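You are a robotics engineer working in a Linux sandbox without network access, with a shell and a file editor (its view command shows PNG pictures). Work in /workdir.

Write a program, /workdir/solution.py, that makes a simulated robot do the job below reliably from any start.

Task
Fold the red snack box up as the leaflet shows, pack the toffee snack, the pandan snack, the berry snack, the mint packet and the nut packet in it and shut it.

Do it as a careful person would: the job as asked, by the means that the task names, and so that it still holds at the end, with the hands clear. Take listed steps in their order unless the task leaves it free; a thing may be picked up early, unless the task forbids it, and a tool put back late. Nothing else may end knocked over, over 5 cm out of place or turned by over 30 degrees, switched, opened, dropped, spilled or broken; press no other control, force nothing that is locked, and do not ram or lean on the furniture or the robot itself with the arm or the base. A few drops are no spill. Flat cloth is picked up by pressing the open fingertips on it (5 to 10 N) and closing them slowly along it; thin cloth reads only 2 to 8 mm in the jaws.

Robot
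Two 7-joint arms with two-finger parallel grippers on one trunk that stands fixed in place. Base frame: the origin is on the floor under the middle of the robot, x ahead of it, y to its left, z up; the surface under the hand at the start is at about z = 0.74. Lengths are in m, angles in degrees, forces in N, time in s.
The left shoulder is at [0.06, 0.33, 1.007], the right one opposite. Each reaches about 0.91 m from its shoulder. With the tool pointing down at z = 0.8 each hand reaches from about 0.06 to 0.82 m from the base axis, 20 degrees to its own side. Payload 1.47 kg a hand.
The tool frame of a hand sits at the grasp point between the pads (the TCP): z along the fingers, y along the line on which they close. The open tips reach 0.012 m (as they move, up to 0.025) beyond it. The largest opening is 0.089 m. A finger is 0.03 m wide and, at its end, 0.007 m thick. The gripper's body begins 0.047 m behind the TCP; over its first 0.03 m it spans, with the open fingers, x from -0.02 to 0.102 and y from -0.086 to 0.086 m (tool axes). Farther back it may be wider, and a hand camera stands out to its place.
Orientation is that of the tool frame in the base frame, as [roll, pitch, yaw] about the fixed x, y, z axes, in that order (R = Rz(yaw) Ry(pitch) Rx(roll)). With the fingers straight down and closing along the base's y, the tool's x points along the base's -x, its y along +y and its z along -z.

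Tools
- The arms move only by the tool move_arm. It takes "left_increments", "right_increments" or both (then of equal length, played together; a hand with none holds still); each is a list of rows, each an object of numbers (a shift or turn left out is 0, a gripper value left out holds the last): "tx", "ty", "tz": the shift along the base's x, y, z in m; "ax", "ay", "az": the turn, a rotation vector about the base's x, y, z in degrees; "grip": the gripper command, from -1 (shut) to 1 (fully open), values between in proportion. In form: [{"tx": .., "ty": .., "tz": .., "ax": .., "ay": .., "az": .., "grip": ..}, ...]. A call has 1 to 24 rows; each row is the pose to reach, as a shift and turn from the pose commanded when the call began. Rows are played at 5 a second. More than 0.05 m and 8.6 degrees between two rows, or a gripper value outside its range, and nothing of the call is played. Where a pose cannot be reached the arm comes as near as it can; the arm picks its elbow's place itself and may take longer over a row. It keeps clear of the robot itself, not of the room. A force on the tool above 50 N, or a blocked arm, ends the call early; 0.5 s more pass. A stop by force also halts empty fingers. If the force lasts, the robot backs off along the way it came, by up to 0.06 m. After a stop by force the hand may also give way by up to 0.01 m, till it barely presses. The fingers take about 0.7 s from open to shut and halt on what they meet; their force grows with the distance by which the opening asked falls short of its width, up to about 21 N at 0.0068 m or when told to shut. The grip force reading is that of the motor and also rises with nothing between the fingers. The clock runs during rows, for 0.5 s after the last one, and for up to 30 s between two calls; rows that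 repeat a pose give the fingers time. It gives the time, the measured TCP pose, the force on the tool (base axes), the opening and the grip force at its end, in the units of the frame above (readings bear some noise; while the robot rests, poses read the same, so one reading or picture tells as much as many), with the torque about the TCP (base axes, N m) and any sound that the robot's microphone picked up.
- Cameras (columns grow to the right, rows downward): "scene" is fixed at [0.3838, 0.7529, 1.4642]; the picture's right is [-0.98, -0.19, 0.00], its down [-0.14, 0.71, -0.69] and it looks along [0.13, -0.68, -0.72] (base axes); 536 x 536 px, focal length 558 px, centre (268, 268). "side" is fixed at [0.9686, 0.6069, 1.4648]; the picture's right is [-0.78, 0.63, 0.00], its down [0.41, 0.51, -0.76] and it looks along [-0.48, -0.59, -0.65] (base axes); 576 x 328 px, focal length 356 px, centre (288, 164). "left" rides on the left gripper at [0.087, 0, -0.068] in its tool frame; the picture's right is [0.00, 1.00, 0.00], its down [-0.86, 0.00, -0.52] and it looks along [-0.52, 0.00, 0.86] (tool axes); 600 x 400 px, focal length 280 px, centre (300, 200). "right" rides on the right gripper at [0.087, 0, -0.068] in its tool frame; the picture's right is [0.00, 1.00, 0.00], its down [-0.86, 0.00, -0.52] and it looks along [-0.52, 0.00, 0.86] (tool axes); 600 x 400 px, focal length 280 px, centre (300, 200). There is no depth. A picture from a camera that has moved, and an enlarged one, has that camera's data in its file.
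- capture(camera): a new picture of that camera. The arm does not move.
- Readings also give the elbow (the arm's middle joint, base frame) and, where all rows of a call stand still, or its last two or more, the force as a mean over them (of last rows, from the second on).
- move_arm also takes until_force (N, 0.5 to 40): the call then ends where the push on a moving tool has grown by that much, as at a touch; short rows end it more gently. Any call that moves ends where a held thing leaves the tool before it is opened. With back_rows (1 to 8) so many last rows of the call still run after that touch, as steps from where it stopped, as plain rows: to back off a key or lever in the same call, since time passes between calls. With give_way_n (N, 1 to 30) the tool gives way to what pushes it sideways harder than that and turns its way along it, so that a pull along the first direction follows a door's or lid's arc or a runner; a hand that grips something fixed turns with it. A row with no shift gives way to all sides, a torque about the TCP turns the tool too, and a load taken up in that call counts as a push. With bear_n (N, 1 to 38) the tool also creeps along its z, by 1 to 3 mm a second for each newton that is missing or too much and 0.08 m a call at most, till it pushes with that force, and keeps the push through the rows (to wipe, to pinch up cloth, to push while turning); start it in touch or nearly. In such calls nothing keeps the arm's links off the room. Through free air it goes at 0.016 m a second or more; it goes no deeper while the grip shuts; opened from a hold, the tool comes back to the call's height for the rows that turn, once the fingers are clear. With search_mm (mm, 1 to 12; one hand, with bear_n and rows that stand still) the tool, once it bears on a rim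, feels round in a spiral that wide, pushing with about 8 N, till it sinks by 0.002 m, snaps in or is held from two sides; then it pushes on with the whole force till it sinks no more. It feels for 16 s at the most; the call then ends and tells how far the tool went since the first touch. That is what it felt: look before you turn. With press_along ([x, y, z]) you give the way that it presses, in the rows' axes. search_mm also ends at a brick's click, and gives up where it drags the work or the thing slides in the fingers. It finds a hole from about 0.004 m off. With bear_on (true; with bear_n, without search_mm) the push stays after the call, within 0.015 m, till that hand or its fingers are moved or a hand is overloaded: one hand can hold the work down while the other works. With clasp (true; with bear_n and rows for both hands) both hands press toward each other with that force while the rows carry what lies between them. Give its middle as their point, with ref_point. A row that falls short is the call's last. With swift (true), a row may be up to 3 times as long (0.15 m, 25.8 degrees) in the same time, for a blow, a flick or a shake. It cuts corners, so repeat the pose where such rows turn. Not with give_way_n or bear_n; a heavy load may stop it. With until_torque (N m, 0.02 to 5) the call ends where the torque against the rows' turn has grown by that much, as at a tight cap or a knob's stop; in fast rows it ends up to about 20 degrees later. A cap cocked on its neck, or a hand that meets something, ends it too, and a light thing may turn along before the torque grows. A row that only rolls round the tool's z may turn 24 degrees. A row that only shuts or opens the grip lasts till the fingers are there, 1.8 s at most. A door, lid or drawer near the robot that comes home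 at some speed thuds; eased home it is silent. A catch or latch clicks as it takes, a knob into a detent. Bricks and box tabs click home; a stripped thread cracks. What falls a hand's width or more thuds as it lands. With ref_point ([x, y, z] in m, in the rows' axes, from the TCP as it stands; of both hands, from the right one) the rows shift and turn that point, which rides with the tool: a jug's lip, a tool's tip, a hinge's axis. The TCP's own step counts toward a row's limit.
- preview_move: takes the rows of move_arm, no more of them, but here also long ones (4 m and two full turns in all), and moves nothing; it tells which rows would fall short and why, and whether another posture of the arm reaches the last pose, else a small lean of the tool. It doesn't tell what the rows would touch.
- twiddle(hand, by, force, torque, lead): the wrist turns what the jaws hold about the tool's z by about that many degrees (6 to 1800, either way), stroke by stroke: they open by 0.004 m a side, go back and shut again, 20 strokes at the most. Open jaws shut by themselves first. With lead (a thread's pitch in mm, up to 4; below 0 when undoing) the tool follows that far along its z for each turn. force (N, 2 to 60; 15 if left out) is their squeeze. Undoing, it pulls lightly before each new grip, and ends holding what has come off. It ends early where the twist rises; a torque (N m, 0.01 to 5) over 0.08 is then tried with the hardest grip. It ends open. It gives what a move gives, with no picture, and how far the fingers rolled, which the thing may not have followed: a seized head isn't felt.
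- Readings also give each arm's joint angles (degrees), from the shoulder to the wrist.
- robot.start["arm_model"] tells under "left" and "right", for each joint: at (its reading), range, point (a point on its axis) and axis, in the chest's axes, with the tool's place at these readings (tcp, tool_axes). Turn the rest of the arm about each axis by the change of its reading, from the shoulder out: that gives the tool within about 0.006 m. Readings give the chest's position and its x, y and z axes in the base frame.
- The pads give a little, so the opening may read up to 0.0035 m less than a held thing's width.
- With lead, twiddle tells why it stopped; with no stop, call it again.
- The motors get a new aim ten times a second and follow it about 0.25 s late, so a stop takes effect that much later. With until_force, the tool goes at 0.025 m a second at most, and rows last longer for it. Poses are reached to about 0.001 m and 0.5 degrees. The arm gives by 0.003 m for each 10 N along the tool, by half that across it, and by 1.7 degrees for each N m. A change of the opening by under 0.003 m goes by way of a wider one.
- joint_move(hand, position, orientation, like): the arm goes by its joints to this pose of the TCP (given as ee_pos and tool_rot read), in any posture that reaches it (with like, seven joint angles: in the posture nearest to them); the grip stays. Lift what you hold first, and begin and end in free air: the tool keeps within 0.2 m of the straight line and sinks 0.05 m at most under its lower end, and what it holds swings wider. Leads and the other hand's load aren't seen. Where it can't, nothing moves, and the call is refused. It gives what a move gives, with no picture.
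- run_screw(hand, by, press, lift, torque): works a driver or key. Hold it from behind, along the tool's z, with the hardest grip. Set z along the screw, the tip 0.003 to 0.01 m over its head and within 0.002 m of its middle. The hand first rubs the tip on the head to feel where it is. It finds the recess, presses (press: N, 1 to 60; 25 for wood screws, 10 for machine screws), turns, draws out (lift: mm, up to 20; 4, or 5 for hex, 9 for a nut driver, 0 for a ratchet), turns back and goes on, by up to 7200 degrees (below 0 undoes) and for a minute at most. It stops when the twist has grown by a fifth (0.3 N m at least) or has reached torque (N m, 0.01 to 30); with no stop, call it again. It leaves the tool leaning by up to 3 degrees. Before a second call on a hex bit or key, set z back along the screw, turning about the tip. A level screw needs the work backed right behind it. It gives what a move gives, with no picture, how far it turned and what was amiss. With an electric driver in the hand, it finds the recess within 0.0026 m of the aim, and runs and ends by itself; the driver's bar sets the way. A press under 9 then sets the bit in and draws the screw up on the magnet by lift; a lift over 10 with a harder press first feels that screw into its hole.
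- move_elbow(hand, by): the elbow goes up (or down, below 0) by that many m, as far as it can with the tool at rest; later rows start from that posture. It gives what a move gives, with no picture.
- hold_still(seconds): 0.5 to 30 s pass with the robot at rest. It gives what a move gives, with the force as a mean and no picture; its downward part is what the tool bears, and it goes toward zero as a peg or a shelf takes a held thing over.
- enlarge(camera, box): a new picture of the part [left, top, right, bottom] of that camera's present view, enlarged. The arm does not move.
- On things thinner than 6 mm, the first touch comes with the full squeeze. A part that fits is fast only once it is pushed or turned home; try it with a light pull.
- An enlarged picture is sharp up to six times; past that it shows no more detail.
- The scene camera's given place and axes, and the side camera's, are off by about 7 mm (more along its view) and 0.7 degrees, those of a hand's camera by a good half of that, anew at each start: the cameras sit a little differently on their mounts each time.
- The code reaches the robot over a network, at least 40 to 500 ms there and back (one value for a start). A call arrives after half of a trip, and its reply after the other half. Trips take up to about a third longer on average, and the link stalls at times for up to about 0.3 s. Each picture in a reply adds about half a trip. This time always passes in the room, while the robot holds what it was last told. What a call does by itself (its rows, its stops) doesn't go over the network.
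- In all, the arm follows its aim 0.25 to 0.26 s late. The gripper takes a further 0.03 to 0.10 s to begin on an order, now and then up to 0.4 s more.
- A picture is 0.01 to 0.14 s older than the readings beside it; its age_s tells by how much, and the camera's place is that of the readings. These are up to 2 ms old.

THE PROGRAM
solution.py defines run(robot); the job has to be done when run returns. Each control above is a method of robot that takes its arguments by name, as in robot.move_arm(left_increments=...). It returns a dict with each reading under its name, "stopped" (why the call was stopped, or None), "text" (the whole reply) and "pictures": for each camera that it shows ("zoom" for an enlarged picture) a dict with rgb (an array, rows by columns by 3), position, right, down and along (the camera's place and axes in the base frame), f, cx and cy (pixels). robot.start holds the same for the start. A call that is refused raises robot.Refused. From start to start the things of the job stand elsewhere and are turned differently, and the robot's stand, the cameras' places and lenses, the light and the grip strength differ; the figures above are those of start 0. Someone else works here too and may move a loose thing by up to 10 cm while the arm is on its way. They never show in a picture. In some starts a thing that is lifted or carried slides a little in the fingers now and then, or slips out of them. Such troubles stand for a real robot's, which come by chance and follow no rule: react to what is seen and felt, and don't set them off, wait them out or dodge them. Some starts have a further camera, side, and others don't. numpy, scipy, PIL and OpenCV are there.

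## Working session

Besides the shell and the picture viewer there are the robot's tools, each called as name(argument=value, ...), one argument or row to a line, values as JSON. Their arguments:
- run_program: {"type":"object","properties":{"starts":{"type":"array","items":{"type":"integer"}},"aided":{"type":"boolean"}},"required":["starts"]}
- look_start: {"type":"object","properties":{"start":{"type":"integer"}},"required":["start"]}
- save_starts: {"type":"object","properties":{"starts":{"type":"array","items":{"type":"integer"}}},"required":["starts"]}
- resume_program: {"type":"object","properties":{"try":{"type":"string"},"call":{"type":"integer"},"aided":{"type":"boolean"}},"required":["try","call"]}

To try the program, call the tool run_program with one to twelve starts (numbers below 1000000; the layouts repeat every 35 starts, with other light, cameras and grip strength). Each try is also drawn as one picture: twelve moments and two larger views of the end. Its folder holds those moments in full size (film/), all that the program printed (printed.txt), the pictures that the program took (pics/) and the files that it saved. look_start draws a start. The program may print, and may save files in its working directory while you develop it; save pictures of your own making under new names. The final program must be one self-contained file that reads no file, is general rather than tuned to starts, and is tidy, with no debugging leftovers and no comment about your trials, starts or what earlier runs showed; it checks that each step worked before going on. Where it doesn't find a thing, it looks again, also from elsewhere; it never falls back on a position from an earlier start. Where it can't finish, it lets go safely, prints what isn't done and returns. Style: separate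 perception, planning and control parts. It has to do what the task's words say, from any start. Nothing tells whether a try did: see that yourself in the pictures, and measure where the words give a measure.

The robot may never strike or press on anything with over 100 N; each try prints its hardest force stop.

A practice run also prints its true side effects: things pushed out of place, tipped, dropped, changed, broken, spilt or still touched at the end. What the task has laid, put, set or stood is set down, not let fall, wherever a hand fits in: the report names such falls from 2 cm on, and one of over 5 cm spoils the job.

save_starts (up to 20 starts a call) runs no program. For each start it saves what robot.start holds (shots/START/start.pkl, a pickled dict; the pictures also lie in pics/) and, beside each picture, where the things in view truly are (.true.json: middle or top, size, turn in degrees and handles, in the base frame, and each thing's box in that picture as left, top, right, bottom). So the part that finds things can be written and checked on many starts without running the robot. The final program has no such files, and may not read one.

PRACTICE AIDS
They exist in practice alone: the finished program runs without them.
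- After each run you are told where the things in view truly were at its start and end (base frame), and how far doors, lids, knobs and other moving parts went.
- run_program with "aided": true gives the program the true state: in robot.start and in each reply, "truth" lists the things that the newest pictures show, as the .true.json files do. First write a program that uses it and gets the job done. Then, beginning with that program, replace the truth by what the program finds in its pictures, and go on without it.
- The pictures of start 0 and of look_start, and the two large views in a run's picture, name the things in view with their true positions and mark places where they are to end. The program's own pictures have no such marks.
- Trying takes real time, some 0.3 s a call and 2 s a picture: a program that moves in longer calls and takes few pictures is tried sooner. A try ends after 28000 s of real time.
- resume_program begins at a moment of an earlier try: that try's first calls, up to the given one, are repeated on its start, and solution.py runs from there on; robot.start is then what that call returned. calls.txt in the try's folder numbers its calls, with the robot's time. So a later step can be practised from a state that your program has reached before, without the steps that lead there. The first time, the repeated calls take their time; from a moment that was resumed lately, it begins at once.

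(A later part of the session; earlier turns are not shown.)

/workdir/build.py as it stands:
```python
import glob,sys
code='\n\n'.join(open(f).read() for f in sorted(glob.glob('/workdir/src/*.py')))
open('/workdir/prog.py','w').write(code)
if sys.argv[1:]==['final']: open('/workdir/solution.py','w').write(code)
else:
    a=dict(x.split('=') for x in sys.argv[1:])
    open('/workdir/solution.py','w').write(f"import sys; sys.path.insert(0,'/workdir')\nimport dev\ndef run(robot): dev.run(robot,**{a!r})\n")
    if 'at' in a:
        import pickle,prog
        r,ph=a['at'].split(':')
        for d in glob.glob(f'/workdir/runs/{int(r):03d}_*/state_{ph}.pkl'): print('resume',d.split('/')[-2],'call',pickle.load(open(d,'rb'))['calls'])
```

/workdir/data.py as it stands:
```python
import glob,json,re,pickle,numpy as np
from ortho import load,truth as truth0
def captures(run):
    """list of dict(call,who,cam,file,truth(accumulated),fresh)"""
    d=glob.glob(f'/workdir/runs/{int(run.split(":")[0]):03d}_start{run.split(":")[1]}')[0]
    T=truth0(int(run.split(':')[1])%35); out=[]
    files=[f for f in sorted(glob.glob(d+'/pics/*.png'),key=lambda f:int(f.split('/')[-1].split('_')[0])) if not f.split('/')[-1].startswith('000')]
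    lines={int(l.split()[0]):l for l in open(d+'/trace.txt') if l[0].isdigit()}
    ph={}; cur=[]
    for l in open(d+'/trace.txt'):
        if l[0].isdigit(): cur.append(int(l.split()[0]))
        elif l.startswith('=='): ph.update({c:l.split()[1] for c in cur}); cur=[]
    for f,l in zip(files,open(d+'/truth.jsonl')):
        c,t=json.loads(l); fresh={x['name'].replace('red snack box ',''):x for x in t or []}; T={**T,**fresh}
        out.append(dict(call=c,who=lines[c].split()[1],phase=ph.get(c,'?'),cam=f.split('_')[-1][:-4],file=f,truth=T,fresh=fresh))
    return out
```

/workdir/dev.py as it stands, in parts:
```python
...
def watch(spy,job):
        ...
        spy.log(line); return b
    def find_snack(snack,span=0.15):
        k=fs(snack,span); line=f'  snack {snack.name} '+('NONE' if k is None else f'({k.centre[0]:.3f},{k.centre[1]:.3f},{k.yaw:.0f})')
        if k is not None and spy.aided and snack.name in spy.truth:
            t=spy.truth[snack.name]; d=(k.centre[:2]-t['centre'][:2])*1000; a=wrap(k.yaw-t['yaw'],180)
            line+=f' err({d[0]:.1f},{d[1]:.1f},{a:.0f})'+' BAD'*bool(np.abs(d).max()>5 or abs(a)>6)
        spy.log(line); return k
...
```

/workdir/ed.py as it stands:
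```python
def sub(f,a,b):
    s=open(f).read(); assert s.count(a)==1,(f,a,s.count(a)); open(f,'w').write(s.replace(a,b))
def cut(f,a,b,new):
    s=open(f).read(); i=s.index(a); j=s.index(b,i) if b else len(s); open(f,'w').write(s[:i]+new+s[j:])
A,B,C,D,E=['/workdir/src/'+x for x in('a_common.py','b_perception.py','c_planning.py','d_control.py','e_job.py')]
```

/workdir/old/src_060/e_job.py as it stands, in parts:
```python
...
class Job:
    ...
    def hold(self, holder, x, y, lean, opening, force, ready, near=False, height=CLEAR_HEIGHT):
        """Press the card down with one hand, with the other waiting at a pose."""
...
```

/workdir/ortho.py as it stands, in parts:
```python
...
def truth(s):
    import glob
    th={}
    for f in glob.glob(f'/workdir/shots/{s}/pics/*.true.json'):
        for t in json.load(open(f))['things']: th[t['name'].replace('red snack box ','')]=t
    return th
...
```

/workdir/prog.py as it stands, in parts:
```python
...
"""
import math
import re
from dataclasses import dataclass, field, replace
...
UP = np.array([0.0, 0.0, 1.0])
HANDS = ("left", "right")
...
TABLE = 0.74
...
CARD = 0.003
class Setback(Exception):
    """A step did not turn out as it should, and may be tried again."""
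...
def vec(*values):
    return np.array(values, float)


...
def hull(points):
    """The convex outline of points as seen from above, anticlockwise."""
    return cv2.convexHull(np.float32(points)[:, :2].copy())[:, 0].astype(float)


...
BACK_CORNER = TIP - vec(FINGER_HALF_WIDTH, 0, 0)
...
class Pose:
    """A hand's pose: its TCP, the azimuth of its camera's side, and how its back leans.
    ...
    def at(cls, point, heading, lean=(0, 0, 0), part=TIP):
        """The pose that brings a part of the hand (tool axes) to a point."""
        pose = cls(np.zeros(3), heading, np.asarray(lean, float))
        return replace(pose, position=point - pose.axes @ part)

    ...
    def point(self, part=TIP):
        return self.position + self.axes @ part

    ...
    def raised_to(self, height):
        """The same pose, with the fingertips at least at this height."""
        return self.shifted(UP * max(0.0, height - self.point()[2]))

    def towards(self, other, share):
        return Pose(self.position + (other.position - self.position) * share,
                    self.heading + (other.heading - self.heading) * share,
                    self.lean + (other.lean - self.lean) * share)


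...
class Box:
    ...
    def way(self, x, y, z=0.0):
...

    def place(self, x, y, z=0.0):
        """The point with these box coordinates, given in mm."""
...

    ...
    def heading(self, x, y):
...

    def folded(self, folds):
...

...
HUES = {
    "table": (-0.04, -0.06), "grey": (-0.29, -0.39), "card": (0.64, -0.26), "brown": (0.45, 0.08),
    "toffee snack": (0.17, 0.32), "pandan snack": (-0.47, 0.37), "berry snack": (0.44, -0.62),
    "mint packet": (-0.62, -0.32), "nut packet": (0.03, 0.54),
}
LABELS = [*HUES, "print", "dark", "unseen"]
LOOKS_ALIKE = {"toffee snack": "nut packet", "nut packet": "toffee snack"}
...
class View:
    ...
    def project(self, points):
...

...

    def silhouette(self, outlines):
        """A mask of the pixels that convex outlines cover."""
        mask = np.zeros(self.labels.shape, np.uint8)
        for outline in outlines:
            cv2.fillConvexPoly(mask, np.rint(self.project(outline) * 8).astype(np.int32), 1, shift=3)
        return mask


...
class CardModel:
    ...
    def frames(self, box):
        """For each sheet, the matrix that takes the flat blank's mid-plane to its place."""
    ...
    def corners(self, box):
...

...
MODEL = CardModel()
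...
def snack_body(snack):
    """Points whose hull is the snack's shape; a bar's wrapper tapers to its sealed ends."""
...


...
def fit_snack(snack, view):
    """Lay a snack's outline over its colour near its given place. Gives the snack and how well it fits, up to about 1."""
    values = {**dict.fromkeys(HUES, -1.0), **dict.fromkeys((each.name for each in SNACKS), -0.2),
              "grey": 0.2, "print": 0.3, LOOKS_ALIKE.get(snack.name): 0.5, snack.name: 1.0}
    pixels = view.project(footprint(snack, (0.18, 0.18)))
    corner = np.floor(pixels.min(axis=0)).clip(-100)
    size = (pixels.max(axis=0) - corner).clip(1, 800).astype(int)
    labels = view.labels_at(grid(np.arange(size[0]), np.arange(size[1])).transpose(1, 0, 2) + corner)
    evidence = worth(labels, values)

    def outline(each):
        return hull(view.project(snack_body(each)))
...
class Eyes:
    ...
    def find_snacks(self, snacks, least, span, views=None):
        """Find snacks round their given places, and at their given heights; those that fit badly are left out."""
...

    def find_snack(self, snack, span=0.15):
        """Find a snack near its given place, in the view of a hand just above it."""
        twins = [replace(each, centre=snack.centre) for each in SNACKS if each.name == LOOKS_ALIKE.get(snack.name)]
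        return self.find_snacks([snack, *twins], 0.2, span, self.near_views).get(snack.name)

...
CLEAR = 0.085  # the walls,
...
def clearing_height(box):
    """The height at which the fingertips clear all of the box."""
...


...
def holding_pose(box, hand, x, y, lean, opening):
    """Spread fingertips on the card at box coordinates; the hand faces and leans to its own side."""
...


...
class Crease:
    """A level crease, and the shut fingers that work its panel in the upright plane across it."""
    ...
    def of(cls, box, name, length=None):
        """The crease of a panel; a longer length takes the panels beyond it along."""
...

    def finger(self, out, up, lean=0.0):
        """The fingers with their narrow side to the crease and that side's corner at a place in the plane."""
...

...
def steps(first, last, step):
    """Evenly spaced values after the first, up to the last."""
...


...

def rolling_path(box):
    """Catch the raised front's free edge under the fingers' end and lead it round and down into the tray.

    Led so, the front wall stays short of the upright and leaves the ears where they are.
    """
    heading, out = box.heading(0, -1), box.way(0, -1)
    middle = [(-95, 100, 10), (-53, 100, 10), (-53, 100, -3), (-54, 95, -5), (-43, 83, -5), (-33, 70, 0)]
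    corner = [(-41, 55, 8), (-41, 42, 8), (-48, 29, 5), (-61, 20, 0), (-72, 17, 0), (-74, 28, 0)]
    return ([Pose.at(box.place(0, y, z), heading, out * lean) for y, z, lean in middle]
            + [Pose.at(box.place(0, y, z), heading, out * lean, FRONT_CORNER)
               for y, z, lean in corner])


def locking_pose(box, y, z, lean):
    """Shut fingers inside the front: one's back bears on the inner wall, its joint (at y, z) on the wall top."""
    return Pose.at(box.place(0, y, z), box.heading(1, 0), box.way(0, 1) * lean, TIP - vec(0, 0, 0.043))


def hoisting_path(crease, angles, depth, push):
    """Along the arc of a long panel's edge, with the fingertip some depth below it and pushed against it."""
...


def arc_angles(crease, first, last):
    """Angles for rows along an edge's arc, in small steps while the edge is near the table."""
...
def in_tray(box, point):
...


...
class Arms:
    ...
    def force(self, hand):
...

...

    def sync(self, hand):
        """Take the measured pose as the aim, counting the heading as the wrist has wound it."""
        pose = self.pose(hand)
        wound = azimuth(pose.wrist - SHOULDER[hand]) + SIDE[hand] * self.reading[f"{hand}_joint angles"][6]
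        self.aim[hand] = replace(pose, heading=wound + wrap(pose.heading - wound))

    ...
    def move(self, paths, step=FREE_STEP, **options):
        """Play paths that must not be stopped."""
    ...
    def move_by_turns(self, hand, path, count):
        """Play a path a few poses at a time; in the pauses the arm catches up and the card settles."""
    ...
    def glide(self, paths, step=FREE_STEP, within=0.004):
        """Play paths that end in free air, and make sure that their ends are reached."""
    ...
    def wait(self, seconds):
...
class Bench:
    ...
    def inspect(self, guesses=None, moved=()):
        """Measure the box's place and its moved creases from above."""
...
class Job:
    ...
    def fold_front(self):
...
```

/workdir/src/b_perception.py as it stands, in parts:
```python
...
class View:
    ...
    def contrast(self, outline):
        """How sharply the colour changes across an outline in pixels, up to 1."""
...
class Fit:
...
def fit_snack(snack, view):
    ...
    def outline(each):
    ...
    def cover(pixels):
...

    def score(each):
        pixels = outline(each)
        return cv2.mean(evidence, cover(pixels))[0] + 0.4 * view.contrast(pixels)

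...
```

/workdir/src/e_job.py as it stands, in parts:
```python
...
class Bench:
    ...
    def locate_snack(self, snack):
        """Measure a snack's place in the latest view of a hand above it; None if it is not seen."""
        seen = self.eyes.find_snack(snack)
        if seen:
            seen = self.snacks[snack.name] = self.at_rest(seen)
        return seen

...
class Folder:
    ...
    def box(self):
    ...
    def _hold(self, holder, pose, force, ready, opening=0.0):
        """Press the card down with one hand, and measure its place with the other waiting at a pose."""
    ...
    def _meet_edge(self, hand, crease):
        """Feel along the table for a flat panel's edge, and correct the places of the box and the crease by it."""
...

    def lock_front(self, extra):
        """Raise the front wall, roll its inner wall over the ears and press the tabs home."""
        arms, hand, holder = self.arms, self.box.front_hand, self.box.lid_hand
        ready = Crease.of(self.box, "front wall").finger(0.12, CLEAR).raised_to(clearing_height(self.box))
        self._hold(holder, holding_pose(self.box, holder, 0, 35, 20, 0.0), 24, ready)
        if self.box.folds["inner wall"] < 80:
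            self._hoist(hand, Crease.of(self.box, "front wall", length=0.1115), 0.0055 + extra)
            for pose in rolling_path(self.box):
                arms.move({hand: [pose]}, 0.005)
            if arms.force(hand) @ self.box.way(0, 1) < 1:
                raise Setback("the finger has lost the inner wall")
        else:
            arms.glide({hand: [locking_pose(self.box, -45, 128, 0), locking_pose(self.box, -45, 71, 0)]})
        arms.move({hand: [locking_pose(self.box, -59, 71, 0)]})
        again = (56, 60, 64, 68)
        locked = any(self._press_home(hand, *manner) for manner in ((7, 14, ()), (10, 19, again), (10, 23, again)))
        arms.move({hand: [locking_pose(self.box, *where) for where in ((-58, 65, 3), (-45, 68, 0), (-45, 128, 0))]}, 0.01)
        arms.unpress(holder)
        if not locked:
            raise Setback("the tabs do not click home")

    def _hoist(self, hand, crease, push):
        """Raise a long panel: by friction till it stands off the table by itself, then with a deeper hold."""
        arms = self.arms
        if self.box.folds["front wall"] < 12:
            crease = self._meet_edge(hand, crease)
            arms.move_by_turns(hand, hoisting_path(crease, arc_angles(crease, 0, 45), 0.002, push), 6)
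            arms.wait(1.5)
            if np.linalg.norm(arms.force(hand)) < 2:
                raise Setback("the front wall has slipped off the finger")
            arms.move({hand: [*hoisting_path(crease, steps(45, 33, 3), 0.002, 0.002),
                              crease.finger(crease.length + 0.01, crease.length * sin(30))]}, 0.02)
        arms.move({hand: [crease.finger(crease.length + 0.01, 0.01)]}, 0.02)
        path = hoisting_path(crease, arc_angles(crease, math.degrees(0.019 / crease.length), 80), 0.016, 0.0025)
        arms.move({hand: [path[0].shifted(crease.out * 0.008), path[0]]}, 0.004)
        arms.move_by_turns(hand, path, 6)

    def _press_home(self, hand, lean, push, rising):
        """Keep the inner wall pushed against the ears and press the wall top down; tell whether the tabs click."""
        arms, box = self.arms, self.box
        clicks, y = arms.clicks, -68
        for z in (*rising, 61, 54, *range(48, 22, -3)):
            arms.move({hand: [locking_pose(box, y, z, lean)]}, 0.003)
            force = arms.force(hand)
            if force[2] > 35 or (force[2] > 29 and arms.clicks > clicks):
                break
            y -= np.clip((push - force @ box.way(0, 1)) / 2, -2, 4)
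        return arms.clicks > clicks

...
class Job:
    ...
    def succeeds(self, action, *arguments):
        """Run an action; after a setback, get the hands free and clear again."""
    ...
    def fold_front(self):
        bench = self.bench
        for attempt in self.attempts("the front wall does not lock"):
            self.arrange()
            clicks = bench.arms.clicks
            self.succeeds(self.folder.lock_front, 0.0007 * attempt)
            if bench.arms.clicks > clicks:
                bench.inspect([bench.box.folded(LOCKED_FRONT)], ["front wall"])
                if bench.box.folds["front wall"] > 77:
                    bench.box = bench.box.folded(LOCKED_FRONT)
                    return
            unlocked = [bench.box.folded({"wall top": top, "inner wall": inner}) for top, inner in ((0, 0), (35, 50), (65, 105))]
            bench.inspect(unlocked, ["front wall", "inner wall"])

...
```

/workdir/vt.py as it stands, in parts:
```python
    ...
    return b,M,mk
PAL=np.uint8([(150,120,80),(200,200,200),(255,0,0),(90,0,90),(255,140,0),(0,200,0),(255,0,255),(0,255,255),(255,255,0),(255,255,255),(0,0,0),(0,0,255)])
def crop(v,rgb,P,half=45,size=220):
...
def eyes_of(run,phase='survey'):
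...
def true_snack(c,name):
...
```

```bash
cd /workdir && python tr.py 63:106 312-376 | cut -c1-170 | grep -v "^ *[0-9]* glide"; grep -E "^3(1[0-9]|2[0-9]|3[0-9]|4[0-9]|5[0-9]|6[0-9]) .*capture" runs/063_start106/trace.txt | cut -c1-150; ls runs/063_start106/pics | grep png | sed -n 55,80p | tr '\n' ' '
```

```text
313 _touch._call t556 R(123,-309,7.2)w60
315 stay._call t557 R(123,-309,4.1)w38
318 withdraw._call t567 L(-58,449,217.0)w89 R(35,10,77.8)w26
319 withdraw._call t569 L(-58,449,216.9)w89 R(34,10,203.3)w26
320 seek_snack.look capture left toffee[0.481, -0.168, 0.749]-97/0
325 raise_elbows._call t579
340 _touch._call t597 R(67,-142,6.9)w60
342 _rise._call t598 R(67,-143,90.9)w60
348 _touch._call t607 R(68,-143,7.9)w60
350 _rise._call t609 R(66,-141,88.1)w60
356 _touch._call t619 R(82,-138,17.9) STOP row 16 (right hand): the force on the tool changed by as much as was
357 _draw._call t620 R(103,-171,18.0)f(-0.6,0.8,3.2)
358 _rise._call t622 R(103,-171,83.2)
360 pick.look capture right toffee[0.491, -0.176, 0.749]-96/0
364 _touch._call t630 R(76,-145,7.2)w60
366 _rise._call t632 R(73,-145,87.0)w60
370 _touch._call t637 R(77,-145,7.5)w60
372 stay._call t639 R(77,-145,4.5)w38
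374 _touch._call t644 R(34,9,7.8)w38f(-0.6,-1.4,-0.1) STOP row 11 (right hand): the force on the tool changed by as much as was
375 put._call t645 R(34,9,9.4)w38
376 stay._call t646 R(34,9,10.7)w48
311 put_in_tray.pick.look capture right
314 pick._grasp.look capture right
320 succeeds.seek_snack.look capture left toffee[0.481, -0.168, 0.749]-97/0
321 succeeds.seek_snack.look capture right
322 succeeds.seek_snack.look capture scene
328 seek_snack.look_from.look capture left
329 seek_snack.look_from.look capture right
330 seek_snack.look_from.look capture scene
333 inspect.look_from.look capture left
334 inspect.look_from.look capture right
335 inspect.look_from.look capture scene
338 put_in_tray.pick.look capture right
341 pick._grasp.look capture right
344 put_in_tray.pick.look capture right
346 put_in_tray.pick.look capture right
349 pick._grasp.look capture right
352 put_in_tray.pick.look capture right
354 put_in_tray.pick.look capture right
360 put_in_tray.pick.look capture right toffee[0.491, -0.176, 0.749]-96/0
362 put_in_tray.pick.look capture right
365 pick._grasp.look capture right
368 put_in_tray.pick.look capture right
285_left.png 286_scene.png 304_left.png 305_right.png 306_scene.png 311_left.png 312_scene.png 330_left.png 331_right.png 332_scene.png 340_left.png 341_right.png 342_scene.png 345_right.png 348_right.png 354_left.png 355_right.png 356_scene.png 362_left.png 363_right.png 364_scene.png 367_left.png 368_right.png 369_scene.png 372_right.png 375_right.png 
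```

```bash
cd /workdir && cat > /tmp/h.py <<'EOF'
import sys; sys.path.insert(0,'/workdir')
from vt import *
e,see,caps,st=eyes_of('63:106','stand')
out=[]
for c in (338,341,362,365):
    rgb=see(c)[0]; v=e.views[0]; t=true_snack(caps[c],'toffee snack'); k=e.find_snack(t)
    im=rgb.copy()
    for kk,col in((t,(0,255,0)),(k,(0,0,255))):
        cv2.polylines(im,[np.rint(hull(v.project(snack_body(kk)))).astype(np.int32)],True,col,1)
    print(c,(k.centre-t.centre)*1000,caps[c]['truth']['toffee snack'])
    out.append(np.hstack([im,PAL[v.labels]]))
Image.fromarray(np.vstack(out[:2])).save('pics/a.jpg')
EOF
python /tmp/h.py
```

```text
338 [ 1.19074971e+00 -6.30205600e+00  5.44009282e-12] {'name': 'toffee snack', 'centre': [0.481, -0.168, 0.749], 'size': [0.1, 0.038, 0.018], 'yaw': -97.0, 'tilt': 0, 'foot_top_z': [0.74, 0.758]}
341 [-3.04894923e+00 -2.31386874e+01 -6.21724894e-12] {'name': 'toffee snack', 'centre': [0.481, -0.168, 0.749], 'size': [0.1, 0.038, 0.018], 'yaw': -97.0, 'tilt': 0, 'foot_top_z': [0.74, 0.758]}
362 [ 2.41069793e+00 -2.02997375e-01  4.10782519e-12] {'name': 'toffee snack', 'centre': [0.491, -0.176, 0.749], 'size': [0.1, 0.038, 0.018], 'yaw': -96.0, 'tilt': 0, 'foot_top_z': [0.74, 0.758]}
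365 [-2.12181170e+00 -1.15959630e+01 -4.77395901e-12] {'name': 'toffee snack', 'centre': [0.491, -0.176, 0.749], 'size': [0.1, 0.038, 0.018], 'yaw': -96.0, 'tilt': 0, 'foot_top_z': [0.74, 0.758]}
```

View /workdir/pics/a.jpg

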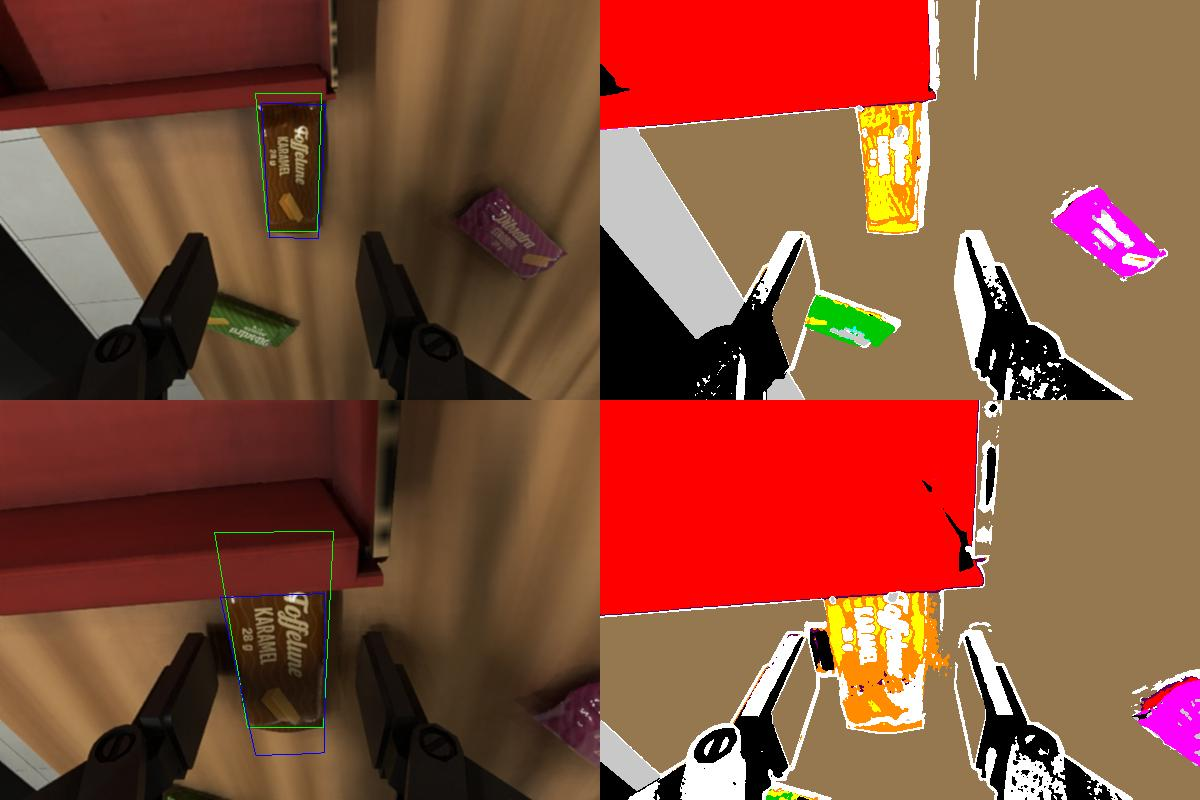

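```bash
cd /workdir && cat > e6.py <<'EOF'
from ed import *
cut(E,'    def lock_front(self, extra):','        arms.move({hand: [locking_pose(self.box, -59, 71, 0)]})','''    def lock_front(self, extra):
        """Raise the front wall, roll its inner wall over the ears and press the tabs home."""
        arms, hand, holder = self.arms, self.box.front_hand, self.box.lid_hand
        ready = Crease.of(self.box, "front wall").finger(0.12, CLEAR).raised_to(clearing_height(self.box))
        self._hold(holder, holding_pose(self.box, holder, 0, 48, 26, 0.0), 24, ready)
        rolled = self.box.folds["wall top"] + self.box.folds["inner wall"]
        if rolled < 30:
            self._hoist(hand, Crease.of(self.box, "front wall", length=0.1115), 9 + extra)
            self._roll(hand)
        elif rolled < 140:
            first, *path = catching_path(self.box)
            arms.glide({hand: [first]})
            arms.move({hand: path}, 0.006)
            self._roll(hand)
        else:
            arms.glide({hand: [locking_pose(self.box, -45, 128, 0), locking_pose(self.box, -45, 71, 0)]})
''')
cut(E,'    def _hoist(self, hand, crease, push):','            arms.move({hand: [*hoisting_path(crease, steps(45, 33, 3)','''    def _hoist(self, hand, crease, force):
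        """Raise a long panel: by friction till it stands off the table by itself, then with a deeper hold."""
        arms = self.arms
        if self.box.folds["front wall"] < 12:
            crease = self._meet_edge(hand, crease)
            push = 0.001 + np.clip(force * arms.compliance(hand, crease.out), 0.004, 0.009)
            arms.move_by_turns(hand, hoisting_path(crease, arc_angles(crease, 0, 45), 0.002, push), 6)
            arms.wait(1.5)
''')
sub(E,'''    def _press_home(self''','''    def _roll(self, hand):
        """Lead the inner wall round and down into the tray, from the height at which the finger has it."""
        arms = self.arms
        for pose in rolling_path(self.box):
            if pose.point()[2] < arms.aim[hand].point()[2] + 0.012:
                arms.move({hand: [pose]}, 0.005)
        if arms.force(hand) @ self.box.way(0, 1) < 1:
            raise Setback("the finger has lost the inner wall")

    def _press_home(self''')
sub(E,"self.succeeds(self.folder.lock_front, 0.0007 * attempt)","self.succeeds(self.folder.lock_front, attempt)")
sub(D,'''    def sync(self, hand):''','''    def compliance(self, hand, way):
        """How far a hand stands off its aim along a way, for each newton that pushes it so."""
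        return (self.pose(hand).position - self.aim[hand].position) @ way / (self.force(hand) @ way)

    def sync(self, hand):''')
sub(C,'''def locking_pose(box''','''def catching_path(box):
    """From outside a front that rests half rolled, along with its inner wall's face till it stands upright."""
    inner = MODEL.names.index("inner wall")
    faces = [MODEL.frames(box.folded({"front wall": angle}))[inner] @ vec(0, -0.18, -CARD / 2, 1)
             for angle in np.linspace(box.folds["front wall"], 92, 8)]
    return [Pose.at(point, box.heading(0, -1), part=BACK_CORNER) for point in (faces[0] + box.way(0, -0.03), *faces)]


def locking_pose(box''')
sub(B,'''    def silhouette(self, outlines):''','''    def behind(self, box):
        """The same view, with the box's upright panels counted as unseen: they may hide a snack."""
        hidden = self.silhouette([corners for corners in MODEL.corners(box) if corners[:, 2].max() > TABLE + 0.01])
        view = copy.copy(self)
        view.labels = np.where(hidden & (self.labels == LABELS.index("card")), LABELS.index("unseen"), self.labels)
        return view

    def silhouette(self, outlines):''')
sub(A,'import math\n','import copy\nimport math\n')
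sub(B,'''    def find_snack(self, snack, span=0.15):
        """Find a snack near its given place, in the view of a hand just above it."""''','''    def find_snack(self, snack, box):
        """Find a snack near its given place, in the view of a hand just above it."""''')
sub(B,"return self.find_snacks([snack, *twins], 0.2, span, self.near_views).get(snack.name)","return self.find_snacks([snack, *twins], 0.2, 0.15, [view.behind(box) for view in self.near_views]).get(snack.name)")
sub(E,"seen = self.eyes.find_snack(snack)","seen = self.eyes.find_snack(snack, self.box)")
sub('dev.py',"def find_snack(snack,span=0.15):\n        k=fs(snack,span)","def find_snack(snack,box):\n        k=fs(snack,box)")
EOF
python e6.py && rm e6.py; python build.py; cat ev_snack.py
cat > /tmp/h.py <<'EOF'
import sys,re,glob; sys.path.insert(0,'/workdir')
from vt import *
import dev
for d in sorted(glob.glob('runs/063_*')):
    s=d.split('start')[1]
    if not glob.glob(d+'/state_stand.pkl'): continue
    e,see,caps,st=eyes_of('63:'+s,'stand'); L=open(d+'/trace.txt').read().splitlines(); res=[]; last=None
    for l in L:
        m=re.match(r'(\d+) .*capture (left|right)',l)
        if m: last=int(m.group(1))
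        m=re.match(r'  snack (\w+ \w+) .*err\(([-\d.]+),([-\d.]+),(-?\d+)',l)
        if m and last>st['calls']:
            see(last); t=true_snack(caps[last],m.group(1)); b=st['bench']['box']; k=e.find_snack(t,b)
            dd=(k.centre-t.centre)*1000 if k else [99,99]
            res.append((np.hypot(float(m.group(2)),float(m.group(3))),np.hypot(*dd[:2]),in_tray(b,t.centre),last))
    r=np.array(res); print(s,len(r),'old',r[:,0].mean().round(1),r[:,0].max().round(1),'new',r[:,1].mean().round(1),r[:,1].max().round(1),[(int(c),round(a,1),round(b,1),int(t)) for a,b,t,c in r if max(a,b)>4.5])
EOF
python /tmp/h.py
```

```text
from vt import *
import glob,re,os
def dataset(runs):
    out=[]
    for d in sorted(x for r in runs for x in glob.glob(f'runs/{r:03d}_*')):
        run=f"{int(d.split('/')[1][:3])}:{d.split('start')[1]}"; e,see,caps,st=eyes_of(run); L=open(d+'/trace.txt').read().splitlines(); n=0
        for i,l in enumerate(L):
            m=re.match(r'  snack (\w+ \w+)',l)
            if m:
                c=int(L[i-1].split()[0]); name=m.group(1)
                if name in caps[c]['fresh'] and not(run=='61:21' and c>380 and c<660 and c%5): out.append((run,e,see,caps[c],name))
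    return out
if __name__=='__main__':
    E=[];t0=time.time(); bad=[]; rng=np.random.default_rng(0)
    for run,e,see,c,name in dataset([int(x) for x in sys.argv[1:]]):
        rgb=see(c['call'])[0].copy(); t=true_snack(c,name); k=e.find_snack(replace(t,centre=t.centre+vec(*rng.normal(0,.005,2),0)),.15); v=e.views[0]
        if k is None: print(run,c['call'],name,'NONE',fit_snack(t,v)[1]); outline(rgb,v,t,(0,255,0)); bad.append(crop(v,rgb,t.centre+UP*.01,130,250)); continue
        d=np.linalg.norm((k.centre-t.centre)[:2])*1000; a=abs(wrap(k.yaw-t.yaw,180)); q=fit_snack(k,v)[1]; E.append((d,a,q))
        if d>4.5 or a>5: print(run,c['call'],name,f'{d:.1f} {a:.0f} q{q:.2f}'); outline(rgb,v,t,(0,255,0)); outline(rgb,v,k,(0,0,255)); bad.append(crop(v,rgb,t.centre+UP*.01,130,250))
    E=np.array(E); print(len(E),'pos/yaw/q percentiles 5,50,95,100'); print(np.percentile(E,[5,50,95,100],axis=0).T.round(2),f'{(time.time()-t0)/len(E):.2f}s')
    if os.path.exists('pics/a.jpg'): os.remove('pics/a.jpg')
    if bad: Image.fromarray(np.hstack(bad[:7])).save('pics/a.jpg',quality=92)
103 19 old 1.5 3.2 new 1.4 3.3 []
106 27 old 4.5 23.8 new 4.5 23.3 [(338, np.float64(6.2), np.float64(6.4), 0), (341, np.float64(23.8), np.float64(23.3), 0), (346, np.float64(7.5), np.float64(7.2), 0), (349, np.float64(20.6), np.float64(20.2), 0), (354, np.float64(8.6), np.float64(9.0), 0), (365, np.float64(11.4), np.float64(11.8), 0), (371, np.float64(11.2), np.float64(11.7), 0)]
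15 16 old 1.6 3.4 new 1.6 4.2 []
19 16 old 0.8 1.7 new 0.9 1.5 []
22 17 old 1.3 2.1 new 1.2 1.8 []
23 15 old 1.4 2.2 new 2.0 8.7 [(383, np.float64(0.9), np.float64(8.7), 1)]
25 19 old 1.3 2.1 new 1.3 2.2 []
26 18 old 1.2 2.5 new 1.4 4.5 []
32 15 old 1.2 2.4 new 1.1 2.2 []
9 15 old 1.7 2.5 new 1.6 2.6 []
```

```bash
cd /workdir && cp src/b_perception.py /tmp/b0.py && cat > e6.py <<'EOF'
from ed import *
sub(B,"        return cv2.mean(evidence, cover(pixels))[0] + 0.4 * view.contrast(pixels)","        return np.sum(evidence * cover(pixels)) / area + 0.4 * view.contrast(pixels)")
sub(B,'''    def score(each):
        pixels = outline(each)''','''    area = max(1, cover(outline(snack)).sum())

    def score(each):
        pixels = outline(each)''')
EOF
python e6.py && rm e6.py; python build.py; sed -i 's/(int(c),round(a,1),round(b,1),int(t))/(int(c),float(round(a,1)),float(round(b,1)),int(t))/' /tmp/h.py; python /tmp/h.py
```

```text
103 19 old 1.5 3.2 new 1.3 3.3 []
106 27 old 4.5 23.8 new 2.7 20.2 [(338, 6.2, 2.9, 0), (341, 23.8, 4.8, 0), (346, 7.5, 2.8, 0), (349, 20.6, 20.2, 0), (354, 8.6, 2.5, 0), (365, 11.4, 1.6, 0), (371, 11.2, 3.7, 0)]
15 16 old 1.6 3.4 new 1.6 4.2 []
19 16 old 0.8 1.7 new 0.9 2.2 []
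22 17 old 1.3 2.1 new 1.2 2.0 []
23 15 old 1.4 2.2 new 1.9 9.0 [(383, 0.9, 9.0, 1)]
25 19 old 1.3 2.1 new 1.4 2.7 []
26 18 old 1.2 2.5 new 1.3 3.8 []
32 15 old 1.2 2.4 new 1.2 2.2 []
9 15 old 1.7 2.5 new 1.6 2.7 []
```

```bash
cd /workdir && cat > e6.py <<'EOF'
from ed import *
cut(B,"    def behind(self, box):","        view = copy.copy(self)",'''    def towards(self, point, box):
        """The same view, with the panels that stand between the camera and a point counted as unseen."""
        frames = MODEL.frames(box)
        near, far = (np.einsum("ni,ni->n", each - frames[:, :, 3], frames[:, :, 2]) for each in (self.position, point))
        hidden = self.silhouette([corners for corners, between in zip(MODEL.corners(box), near * far < 0) if between])
''')
sub(B,"        return self.find_snacks([snack, *twins], 0.2, 0.15, [view.behind(box) for view in self.near_views]).get(snack.name)","""        views = [view.towards(snack.centre + UP * snack.size[2], box) for view in self.near_views]
        return self.find_snacks([snack, *twins], 0.2, 0.15, views).get(snack.name)""")
EOF
python e6.py && rm e6.py; python build.py; python /tmp/h.py
cat > exps.py <<'EOF'
from prog import *
def refront(job,spy):
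    b=job.bench; b.arms.reading=spy.start; [b.arms.sync(h) for h in HANDS]
    b.inspect([b.box.folded({"wall top": t, "inner wall": i}) for t,i in ((0, 0), (35, 50), (65, 105))], ["front wall", "inner wall"])
    job.fold_front(); spy.log('== front',' '.join(f"{n}={t['now']:.0f}" for n,t in spy.truth.items() if 'now' in t and abs(t['now'])>3))
EOF
python build.py at=63:bears exp=refront | head -3; sed -n 190,198p runs/063_start14/calls.txt
```

```text
103 19 old 1.5 3.2 new 1.3 3.3 []
106 27 old 4.5 23.8 new 2.7 20.2 [(338, 6.2, 2.9, 0), (341, 23.8, 4.8, 0), (346, 7.5, 2.8, 0), (349, 20.6, 20.2, 0), (354, 8.6, 2.5, 0), (365, 11.4, 1.6, 0), (371, 11.2, 3.7, 0)]
15 16 old 1.6 3.4 new 1.6 4.2 []
19 16 old 0.8 1.7 new 0.9 1.4 []
22 17 old 1.3 2.1 new 1.2 2.0 []
23 15 old 1.4 2.2 new 1.3 2.4 []
25 19 old 1.3 2.1 new 1.4 2.7 []
26 18 old 1.2 2.5 new 1.3 3.8 []
32 15 old 1.2 2.4 new 1.1 2.2 []
9 15 old 1.7 2.5 new 1.7 2.7 []
resume 063_start14 call 159
resume 063_start106 call 136
resume 063_start9 call 157
190 362.5 s move_arm
191 364.1 s move_arm
192 366.6 s move_arm
193 369.4 s move_arm
194 370.4 s move_arm
195 370.6 s capture
196 371.0 s capture
197 371.4 s capture
198 377.4 s move_arm
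```

resume_program(
  try="063_start14",
  call=194,
  aided=true,
)

```text
start 14: the program ran to its end; ended at 524 s after 101 calls; force stops 1, the hardest at 50 N; side effects: none; picture: runs/064_start14/film.png
truly, at the start (base frame, m): red snack box middle [0.503, -0.019, 0.741], turned 22.0 degrees; toffee snack middle [0.394, -0.289, 0.749], turned 81.0 degrees; red snack box inside top [0.502, -0.017, 0.743], turned 22.0 degrees; pandan snack middle [0.533, -0.32, 0.749], turned -46.0 degrees; berry snack middle [0.655, -0.219, 0.749], turned -158.0 degrees; mint packet middle [0.532, 0.394, 0.749], turned -10.0 degrees; nut packet middle [0.637, 0.387, 0.75], turned 87.0 degrees; red snack box lid middle [0.423, 0.177, 0.741], turned to -0.0 degrees (shut 90.0, open 0.0); red snack box back wall middle [0.462, 0.081, 0.741], turned to -0.0 degrees (shut 90.0, open 0.0); red snack box right lid wing middle [0.521, 0.22, 0.741], turned to 0.0 degrees (shut 90.0, open 0.0); red snack box left lid wing middle [0.322, 0.139, 0.741], turned to 0.0 degrees (shut 90.0, open 0.0); red snack box right back ear middle [0.571, 0.125, 0.741], turned to 0.0 degrees (shut 90.0, open 0.0); red snack box left back ear middle [0.353, 0.036, 0.741], turned to 0.0 degrees (shut 90.0, open 0.0); red snack box lid flap middle [0.386, 0.268, 0.741], turned to 0.0 degrees (shut 90.0, open 0.0); red snack box left front ear middle [0.434, -0.163, 0.741], turned to -0.0 degrees (shut 90.0, open 0.0); red snack box inner wall middle [0.566, -0.174, 0.741], turned to -0.0 degrees (shut 90.0, open 0.0)
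truly, at the end (base frame, m): red snack box middle [0.425, -0.027, 0.741], turned 1.0 degrees; toffee snack middle [0.402, -0.4, 0.749], turned -1.0 degrees; red snack box inside top [0.425, -0.026, 0.743], turned 1.0 degrees; pandan snack middle [0.533, -0.32, 0.749], turned -46.0 degrees; berry snack middle [0.655, -0.219, 0.749], turned -158.0 degrees; mint packet middle [0.532, 0.394, 0.749], turned -10.0 degrees; nut packet middle [0.637, 0.387, 0.75], turned 87.0 degrees; red snack box inner wall middle [0.427, -0.13, 0.81], turned to 53.5 degrees (shut 90.0, open 0.0); red snack box wall top middle [0.427, -0.144, 0.786], turned to 20.1 degrees (shut 90.0, open 0.0); red snack box right front ear middle [0.494, -0.109, 0.773], turned to 81.1 degrees (shut 90.0, open 0.0); red snack box front wall middle [0.427, -0.126, 0.762], turned to 50.5 degrees (shut 90.0, open 0.0); red snack box left front ear middle [0.358, -0.113, 0.773], turned to 78.9 degrees (shut 90.0, open 0.0); red snack box lid middle [0.42, 0.184, 0.741], turned to -0.0 degrees (shut 90.0, open 0.0); red snack box right side middle [0.521, -0.025, 0.768], turned to 79.6 degrees (shut 90.0, open 0.0); red snack box left side middle [0.328, -0.029, 0.768], turned to 78.5 degrees (shut 90.0, open 0.0); red snack box lid flap middle [0.418, 0.282, 0.742], turned to 0.1 degrees (shut 90.0, open 0.0)
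truly, parts that move: red snack box lid turns from 90 (shut) to 0 (open) degrees: -0 at the start, -0.1 to 0.1 on the way, -0 at the end; red snack box back wall turns from 90 (shut) to 0 (open) degrees: -0 at the start, -0.2 to 0.3 on the way, 0 at the end; red snack box right lid wing turns from 90 (shut) to 0 (open) degrees: 0 at the start, 0 to 0.2 on the way, 0.2 at the end; red snack box left lid wing turns from 90 (shut) to 0 (open) degrees: 0 at the start, 0 to 0.1 on the way, 0.1 at the end; red snack box right back ear turns from 90 (shut) to 0 (open) degrees: 0 at the start, -30.7 to 142.8 on the way, 81.1 at the end; red snack box left back ear turns from 90 (shut) to 0 (open) degrees: 0 at the start, -32.3 to 144.3 on the way, 81.6 at the end; red snack box lid flap turns from 90 (shut) to 0 (open) degrees: 0 at the start, 0 to 0.1 on the way, 0.1 at the end; red snack box left front ear turns from 90 (shut) to 0 (open) degrees: -0 at the start, -32.4 to 139.1 on the way, 78.9 at the end
GIVEN UP Hopeless('the front wall does not lock')
```

```bash
cd /workdir; python tr.py 64:14 1-400 | cut -c1-190 | head -70; sed -i 's/,0)),.15); v=/,0)),Box(vec(5,5,.74),0,1)); v=/' ev_snack.py; python ev_snack.py 61 62
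```

```text
160 glide._call t372 L(-0,225,218.5)w89 R(1,-80,217.1)w89 box[0.43, -0.032, 0.742]1/0 I=54 T=20 lfe=83 F=51 ls=84 rs=84
161 glide._call t373 L(-1,225,218.3)w89 R(1,-80,217.0)w89
165 glide._call t380 L(-3,34,132.3) R(2,-217,132.0)
166 glide._call t382 L(-2,33,13.2) R(2,-217,132.1)f(-0.4,-1.4,-0.4)
167 press._call t384 L(-2,34,9.2)f(-1.2,1.8,12.2)
168 press._call t385
171 glide._call t387 R(1,-142,83.8)
172 lock_front._call t392 R(1,-54,71.4) I=71 T=26 F=69 rfe=86 lfe=86
173 _roll._call t394 R(-0,-34,70.4) I=54 T=20 F=51 rfe=82 lfe=81
174 _roll._call t395 R(1,-27,57.5)
175 _roll._call t396 R(1,-27,44.6)
176 _roll._call t398 R(0,-34,30.8)
177 _roll._call t399 R(1,-47,21.3)
178 _roll._call t400 R(0,-58,16.9)
179 _roll._call t402 R(1,-60,28.8)
180 withdraw._call t403 L(-5,37,16.1) R(1,-60,48.1)
181 withdraw._call t406 L(-5,38,191.7) R(1,-61,205.0)
182 glide._call t409 L(-3,227,204.2)w89f(-0.8,1.2,0.8) R(-1,-80,216.7)w89
183 glide._call t410 L(-0,226,216.7)w89
184 glide._call t411 L(-0,225,216.4)w89 R(-1,-80,216.7)w89
188 glide._call t416 L(-0,35,129.9) R(-1,-217,131.9)
189 glide._call t418 L(-0,33,11.2) R(-1,-217,131.9)
190 press._call t420 L(-1,35,8.9)f(-4.2,1.2,16.7)
191 press._call t421 ls=83
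194 glide._call t423 R(-1,-144,81.8)f(0.2,-1.4,1.5)
195 lock_front._call t427 R(-0,-53,71.2)f(0.6,-1.1,1.0) I=71 T=26 F=69 rfe=85 lfe=85 ls=81
196 _roll._call t429 R(-1,-33,70.1) I=54 T=20 F=51 rfe=81 lfe=80
197 _roll._call t430 R(-1,-25,57.1)
198 _roll._call t432 R(-2,-26,44.0)
199 _roll._call t433 R(-1,-32,31.1) rs=81
200 _roll._call t435 R(-1,-46,20.2)
201 _roll._call t436 R(-1,-57,17.1)
202 _roll._call t437 R(-1,-60,27.6)
203 withdraw._call t439 L(-4,38,18.7) R(-1,-59,48.0) box[0.428, -0.029, 0.741]1/0
204 withdraw._call t442 L(-3,39,194.7) R(-2,-59,205.1)
205 glide._call t444 L(-2,228,205.7)w89 R(1,-79,217.9)w89
206 glide._call t446 L(-1,225,217.7)w89
207 raise_elbows._call t447
208 glide._call t448 L(-0,225,217.7)w89 R(1,-79,217.8)w89f(-1.6,0.2,-1.4)
209 glide._call t449 L(-0,225,217.7)w89 R(1,-79,217.8)w89
213 glide._call t454 L(0,32,131.1) R(1,-216,131.9)
214 glide._call t456 L(-1,34,13.1) R(1,-216,131.9)
215 press._call t458 L(-1,35,9.0)f(-3.8,2.0,14.4)
216 press._call t459
219 glide._call t461 R(1,-144,83.2)
220 lock_front._call t466 R(0,-53,71.5)f(-0.1,-0.2,1.5) I=72 T=26 F=68 rfe=84 lfe=84
221 _roll._call t467 R(-0,-33,70.3) I=54 T=20 F=51 rfe=81 lfe=79
222 _roll._call t469 R(-1,-25,57.8)
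223 _roll._call t470 R(0,-26,45.1)
224 _roll._call t472 R(0,-33,31.2)
225 _roll._call t473 R(-0,-45,21.0)
226 _roll._call t474 R(-0,-57,17.9)
227 _roll._call t476 R(0,-58,28.4)
228 withdraw._call t477 L(-3,38,17.4) R(1,-58,48.6) ls=79
229 withdraw._call t480 L(-4,38,193.6) R(-0,-57,205.6)
230 glide._call t483 L(-3,228,206.8)w89 R(1,-81,217.1)w89
231 glide._call t484 L(0,225,217.5)w89
232 glide._call t485 L(0,225,217.4)w89 R(1,-81,217.0)w89
236 glide._call t490 L(0,33,130.7) R(-1,-218,130.5)f(1.2,1.0,0.7)
237 glide._call t492 L(1,34,11.6) R(-1,-218,130.8)
238 press._call t494 L(0,35,9.1)f(-1.9,-0.5,13.9)
239 press._call t495
242 glide._call t497 R(-0,-143,81.5)
243 lock_front._call t502 R(-1,-53,71.5)f(1.1,0.3,1.2) I=71 T=26 F=70 rfe=85 lfe=84
244 _roll._call t503 R(0,-34,70.2) I=54 T=20 F=51 rfe=81 lfe=79
245 _roll._call t505 R(1,-27,57.4)
246 _roll._call t506 R(-0,-26,44.4)
247 _roll._call t507 R(1,-33,30.5)
248 _roll._call t509 R(-0,-47,20.6)
249 _roll._call t510 R(-1,-57,17.4)
61:21 315 toffee snack 4.9 1 q0.54
61:24 375 nut packet 24.7 0 q0.66
61:6 19 toffee snack 4.7 0 q0.14
61:6 319 toffee snack 5.4 1 q0.31
61:6 325 toffee snack 5.5 2 q0.36
62:104 40 nut packet 2.3 62 q0.49
223 pos/yaw/q percentiles 5,50,95,100
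[[ 0.3   1.17  2.39 24.67]
 [ 0.    0.    2.   62.  ]
 [ 0.6   0.88  1.05  1.1 ]] 0.25s
```

```bash
cd /workdir && cat > e6.py <<'EOF'
from ed import *
sub(B,"        return np.sum(evidence * cover(pixels)) / area + 0.4 * view.contrast(pixels)","        return cv2.mean(evidence, cover(pixels))[0] + 0.4 * view.contrast(pixels)")
sub(B,'''    area = max(1, cover(outline(snack)).sum())

''','')
sub(B,'''LABELS = [*HUES, "print", "dark", "unseen"]''','''LABELS = [*HUES, "print", "dark", "hidden", "unseen"]''')
sub(B,'''LABELS.index("card")), LABELS.index("unseen"), self.labels)''','''LABELS.index("card")), LABELS.index("hidden"), self.labels)''')
sub(B,'''a point counted as unseen."""''','''a point marked as hiding it."""''')
sub(B,'''"grey": 0.2, "print": 0.3, ''','''"grey": 0.2, "print": 0.3, "hidden": 0.4, ''')
cut(C,'def rolling_path(box):','def catching_path','''def rolling_path(box):
    """Catch the raised front's free edge under the fingers' end and lead it round and down into the tray.

    Led so, the front wall stays short of the upright and leaves the ears where they are.
    Creases that have been bent before are softer, and the front wall then lags behind.
    """
    lag = np.interp(rolled_angle(box), [30, 70], [0, 18])
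    middle = [(-95, 100, 10), (-53, 100, 10), (-53, 100, -3), (-54, 95, -5), (-43, 83, -5), (-33, 70, 0)]
    corner = [(-41, 55, 8), (-41, 42, 8), (-48, 29, 5), (-61, 20, 0), (-72, 17, 0), (-74, 28, 0)]
    return [Pose.at(box.place(0, y - np.interp(z, [29, 55], [0, lag]), z), box.heading(0, -1), box.way(0, -lean), part)
            for part, points in ((TIP, middle), (FRONT_CORNER, corner)) for y, z, lean in points]


''')
sub(C,'def rolling_path(box):','''def rolled_angle(box):
    return box.folds["wall top"] + box.folds["inner wall"]


def rolling_path(box):''')
sub(E,'''        rolled = self.box.folds["wall top"] + self.box.folds["inner wall"]
        if rolled < 30:''','''        if rolled_angle(self.box) < 30:''')
sub(E,"elif rolled < 140:","elif rolled_angle(self.box) < 140:")
EOF
python e6.py && rm e6.py; python build.py at=63:bears exp=refront >/dev/null; sed -i 's/(0,0,0),(0,0,255)\])/(0,0,0),(80,80,255),(0,0,255)])/' vt.py; python /tmp/h.py;  python ev_snack.py 61 62
```

```text
103 19 old 1.5 3.2 new 1.4 3.3 []
106 27 old 4.5 23.8 new 2.2 7.2 [(338, 6.2, 7.2, 0), (341, 23.8, 4.7, 0), (346, 7.5, 6.2, 0), (349, 20.6, 2.0, 0), (354, 8.6, 2.5, 0), (365, 11.4, 1.6, 0), (371, 11.2, 3.7, 0)]
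15 16 old 1.6 3.4 new 1.6 4.2 []
19 16 old 0.8 1.7 new 0.9 1.4 []
22 17 old 1.3 2.1 new 1.2 1.8 []
23 15 old 1.4 2.2 new 1.4 2.4 []
25 19 old 1.3 2.1 new 1.4 2.2 []
26 18 old 1.2 2.5 new 1.2 4.1 []
32 15 old 1.2 2.4 new 1.1 2.2 []
9 15 old 1.7 2.5 new 1.6 2.6 []
61:24 375 nut packet 24.5 0 q0.66
62:104 40 nut packet 10.2 85 q0.48
223 pos/yaw/q percentiles 5,50,95,100
[[ 0.29  1.17  2.31 24.51]
 [ 0.    0.    1.   85.  ]
 [ 0.61  0.89  1.05  1.1 ]] 0.24s
```

resume_program(
  try="063_start14",
  call=194,
  aided=true,
)

```text
start 14: the program ran to its end; ended at 428 s after 37 calls; force stops 0; side effects: none; picture: runs/065_start14/film.png
truly, at the start (base frame, m): red snack box middle [0.503, -0.019, 0.741], turned 22.0 degrees; toffee snack middle [0.394, -0.289, 0.749], turned 81.0 degrees; red snack box inside top [0.502, -0.017, 0.743], turned 22.0 degrees; pandan snack middle [0.533, -0.32, 0.749], turned -46.0 degrees; berry snack middle [0.655, -0.219, 0.749], turned -158.0 degrees; mint packet middle [0.532, 0.394, 0.749], turned -10.0 degrees; nut packet middle [0.637, 0.387, 0.75], turned 87.0 degrees; red snack box lid middle [0.423, 0.177, 0.741], turned to -0.0 degrees (shut 90.0, open 0.0); red snack box back wall middle [0.462, 0.081, 0.741], turned to -0.0 degrees (shut 90.0, open 0.0); red snack box right lid wing middle [0.521, 0.22, 0.741], turned to 0.0 degrees (shut 90.0, open 0.0); red snack box left lid wing middle [0.322, 0.139, 0.741], turned to 0.0 degrees (shut 90.0, open 0.0); red snack box right back ear middle [0.571, 0.125, 0.741], turned to 0.0 degrees (shut 90.0, open 0.0); red snack box left back ear middle [0.353, 0.036, 0.741], turned to 0.0 degrees (shut 90.0, open 0.0); red snack box lid flap middle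 [0.386, 0.268, 0.741], turned to 0.0 degrees (shut 90.0, open 0.0); red snack box left front ear middle [0.434, -0.163, 0.741], turned to -0.0 degrees (shut 90.0, open 0.0); red snack box inner wall middle [0.566, -0.174, 0.741], turned to -0.0 degrees (shut 90.0, open 0.0)
truly, at the end (base frame, m): red snack box middle [0.432, -0.035, 0.741], turned 1.0 degrees; toffee snack middle [0.402, -0.4, 0.749], turned -1.0 degrees; red snack box inside top [0.432, -0.033, 0.743], turned 1.0 degrees; pandan snack middle [0.533, -0.32, 0.749], turned -46.0 degrees; berry snack middle [0.655, -0.219, 0.749], turned -158.0 degrees; mint packet middle [0.532, 0.394, 0.749], turned -10.0 degrees; nut packet middle [0.637, 0.387, 0.75], turned 87.0 degrees; red snack box wall top middle [0.434, -0.114, 0.795], turned to 79.0 degrees (shut 90.0, open 0.0); red snack box inner wall middle [0.434, -0.11, 0.77], turned to 100.1 degrees (shut 90.0, open 0.0); red snack box front wall middle [0.434, -0.117, 0.768], turned to 89.6 degrees (shut 90.0, open 0.0); red snack box left front ear middle [0.372, -0.115, 0.768], turned to 89.6 degrees (shut 90.0, open 0.0); red snack box right front ear middle [0.497, -0.112, 0.768], turned to 89.6 degrees (shut 90.0, open 0.0); red snack box lid middle [0.427, 0.176, 0.742], turned to -0.2 degrees (shut 90.0, open 0.0); red snack box left side middle [0.34, -0.038, 0.768], turned to 89.4 degrees (shut 90.0, open 0.0); red snack box right side middle [0.524, -0.033, 0.768], turned to 89.4 degrees (shut 90.0, open 0.0); red snack box lid flap middle [0.424, 0.274, 0.742], turned to 0.1 degrees (shut 90.0, open 0.0)
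truly, parts that move: red snack box lid turns from 90 (shut) to 0 (open) degrees: -0 at the start, -0.2 to -0 on the way, -0.2 at the end; red snack box back wall turns from 90 (shut) to 0 (open) degrees: -0 at the start, -0 to 0.3 on the way, 0.2 at the end; red snack box right lid wing turns from 90 (shut) to 0 (open) degrees: 0 at the start, 0 to 0 on the way, 0 at the end; red snack box left lid wing turns from 90 (shut) to 0 (open) degrees: 0 at the start, 0 to 0 on the way, 0 at the end; red snack box right back ear turns from 90 (shut) to 0 (open) degrees: 0 at the start, 0 to 81.2 on the way, 81.2 at the end; red snack box left back ear turns from 90 (shut) to 0 (open) degrees: 0 at the start, 0 to 81.7 on the way, 81.7 at the end; red snack box lid flap turns from 90 (shut) to 0 (open) degrees: 0 at the start, 0 to 0.1 on the way, 0.1 at the end; red snack box left front ear turns from 90 (shut) to 0 (open) degrees: -0 at the start, -0 to 90 on the way, 89.6 at the end
```

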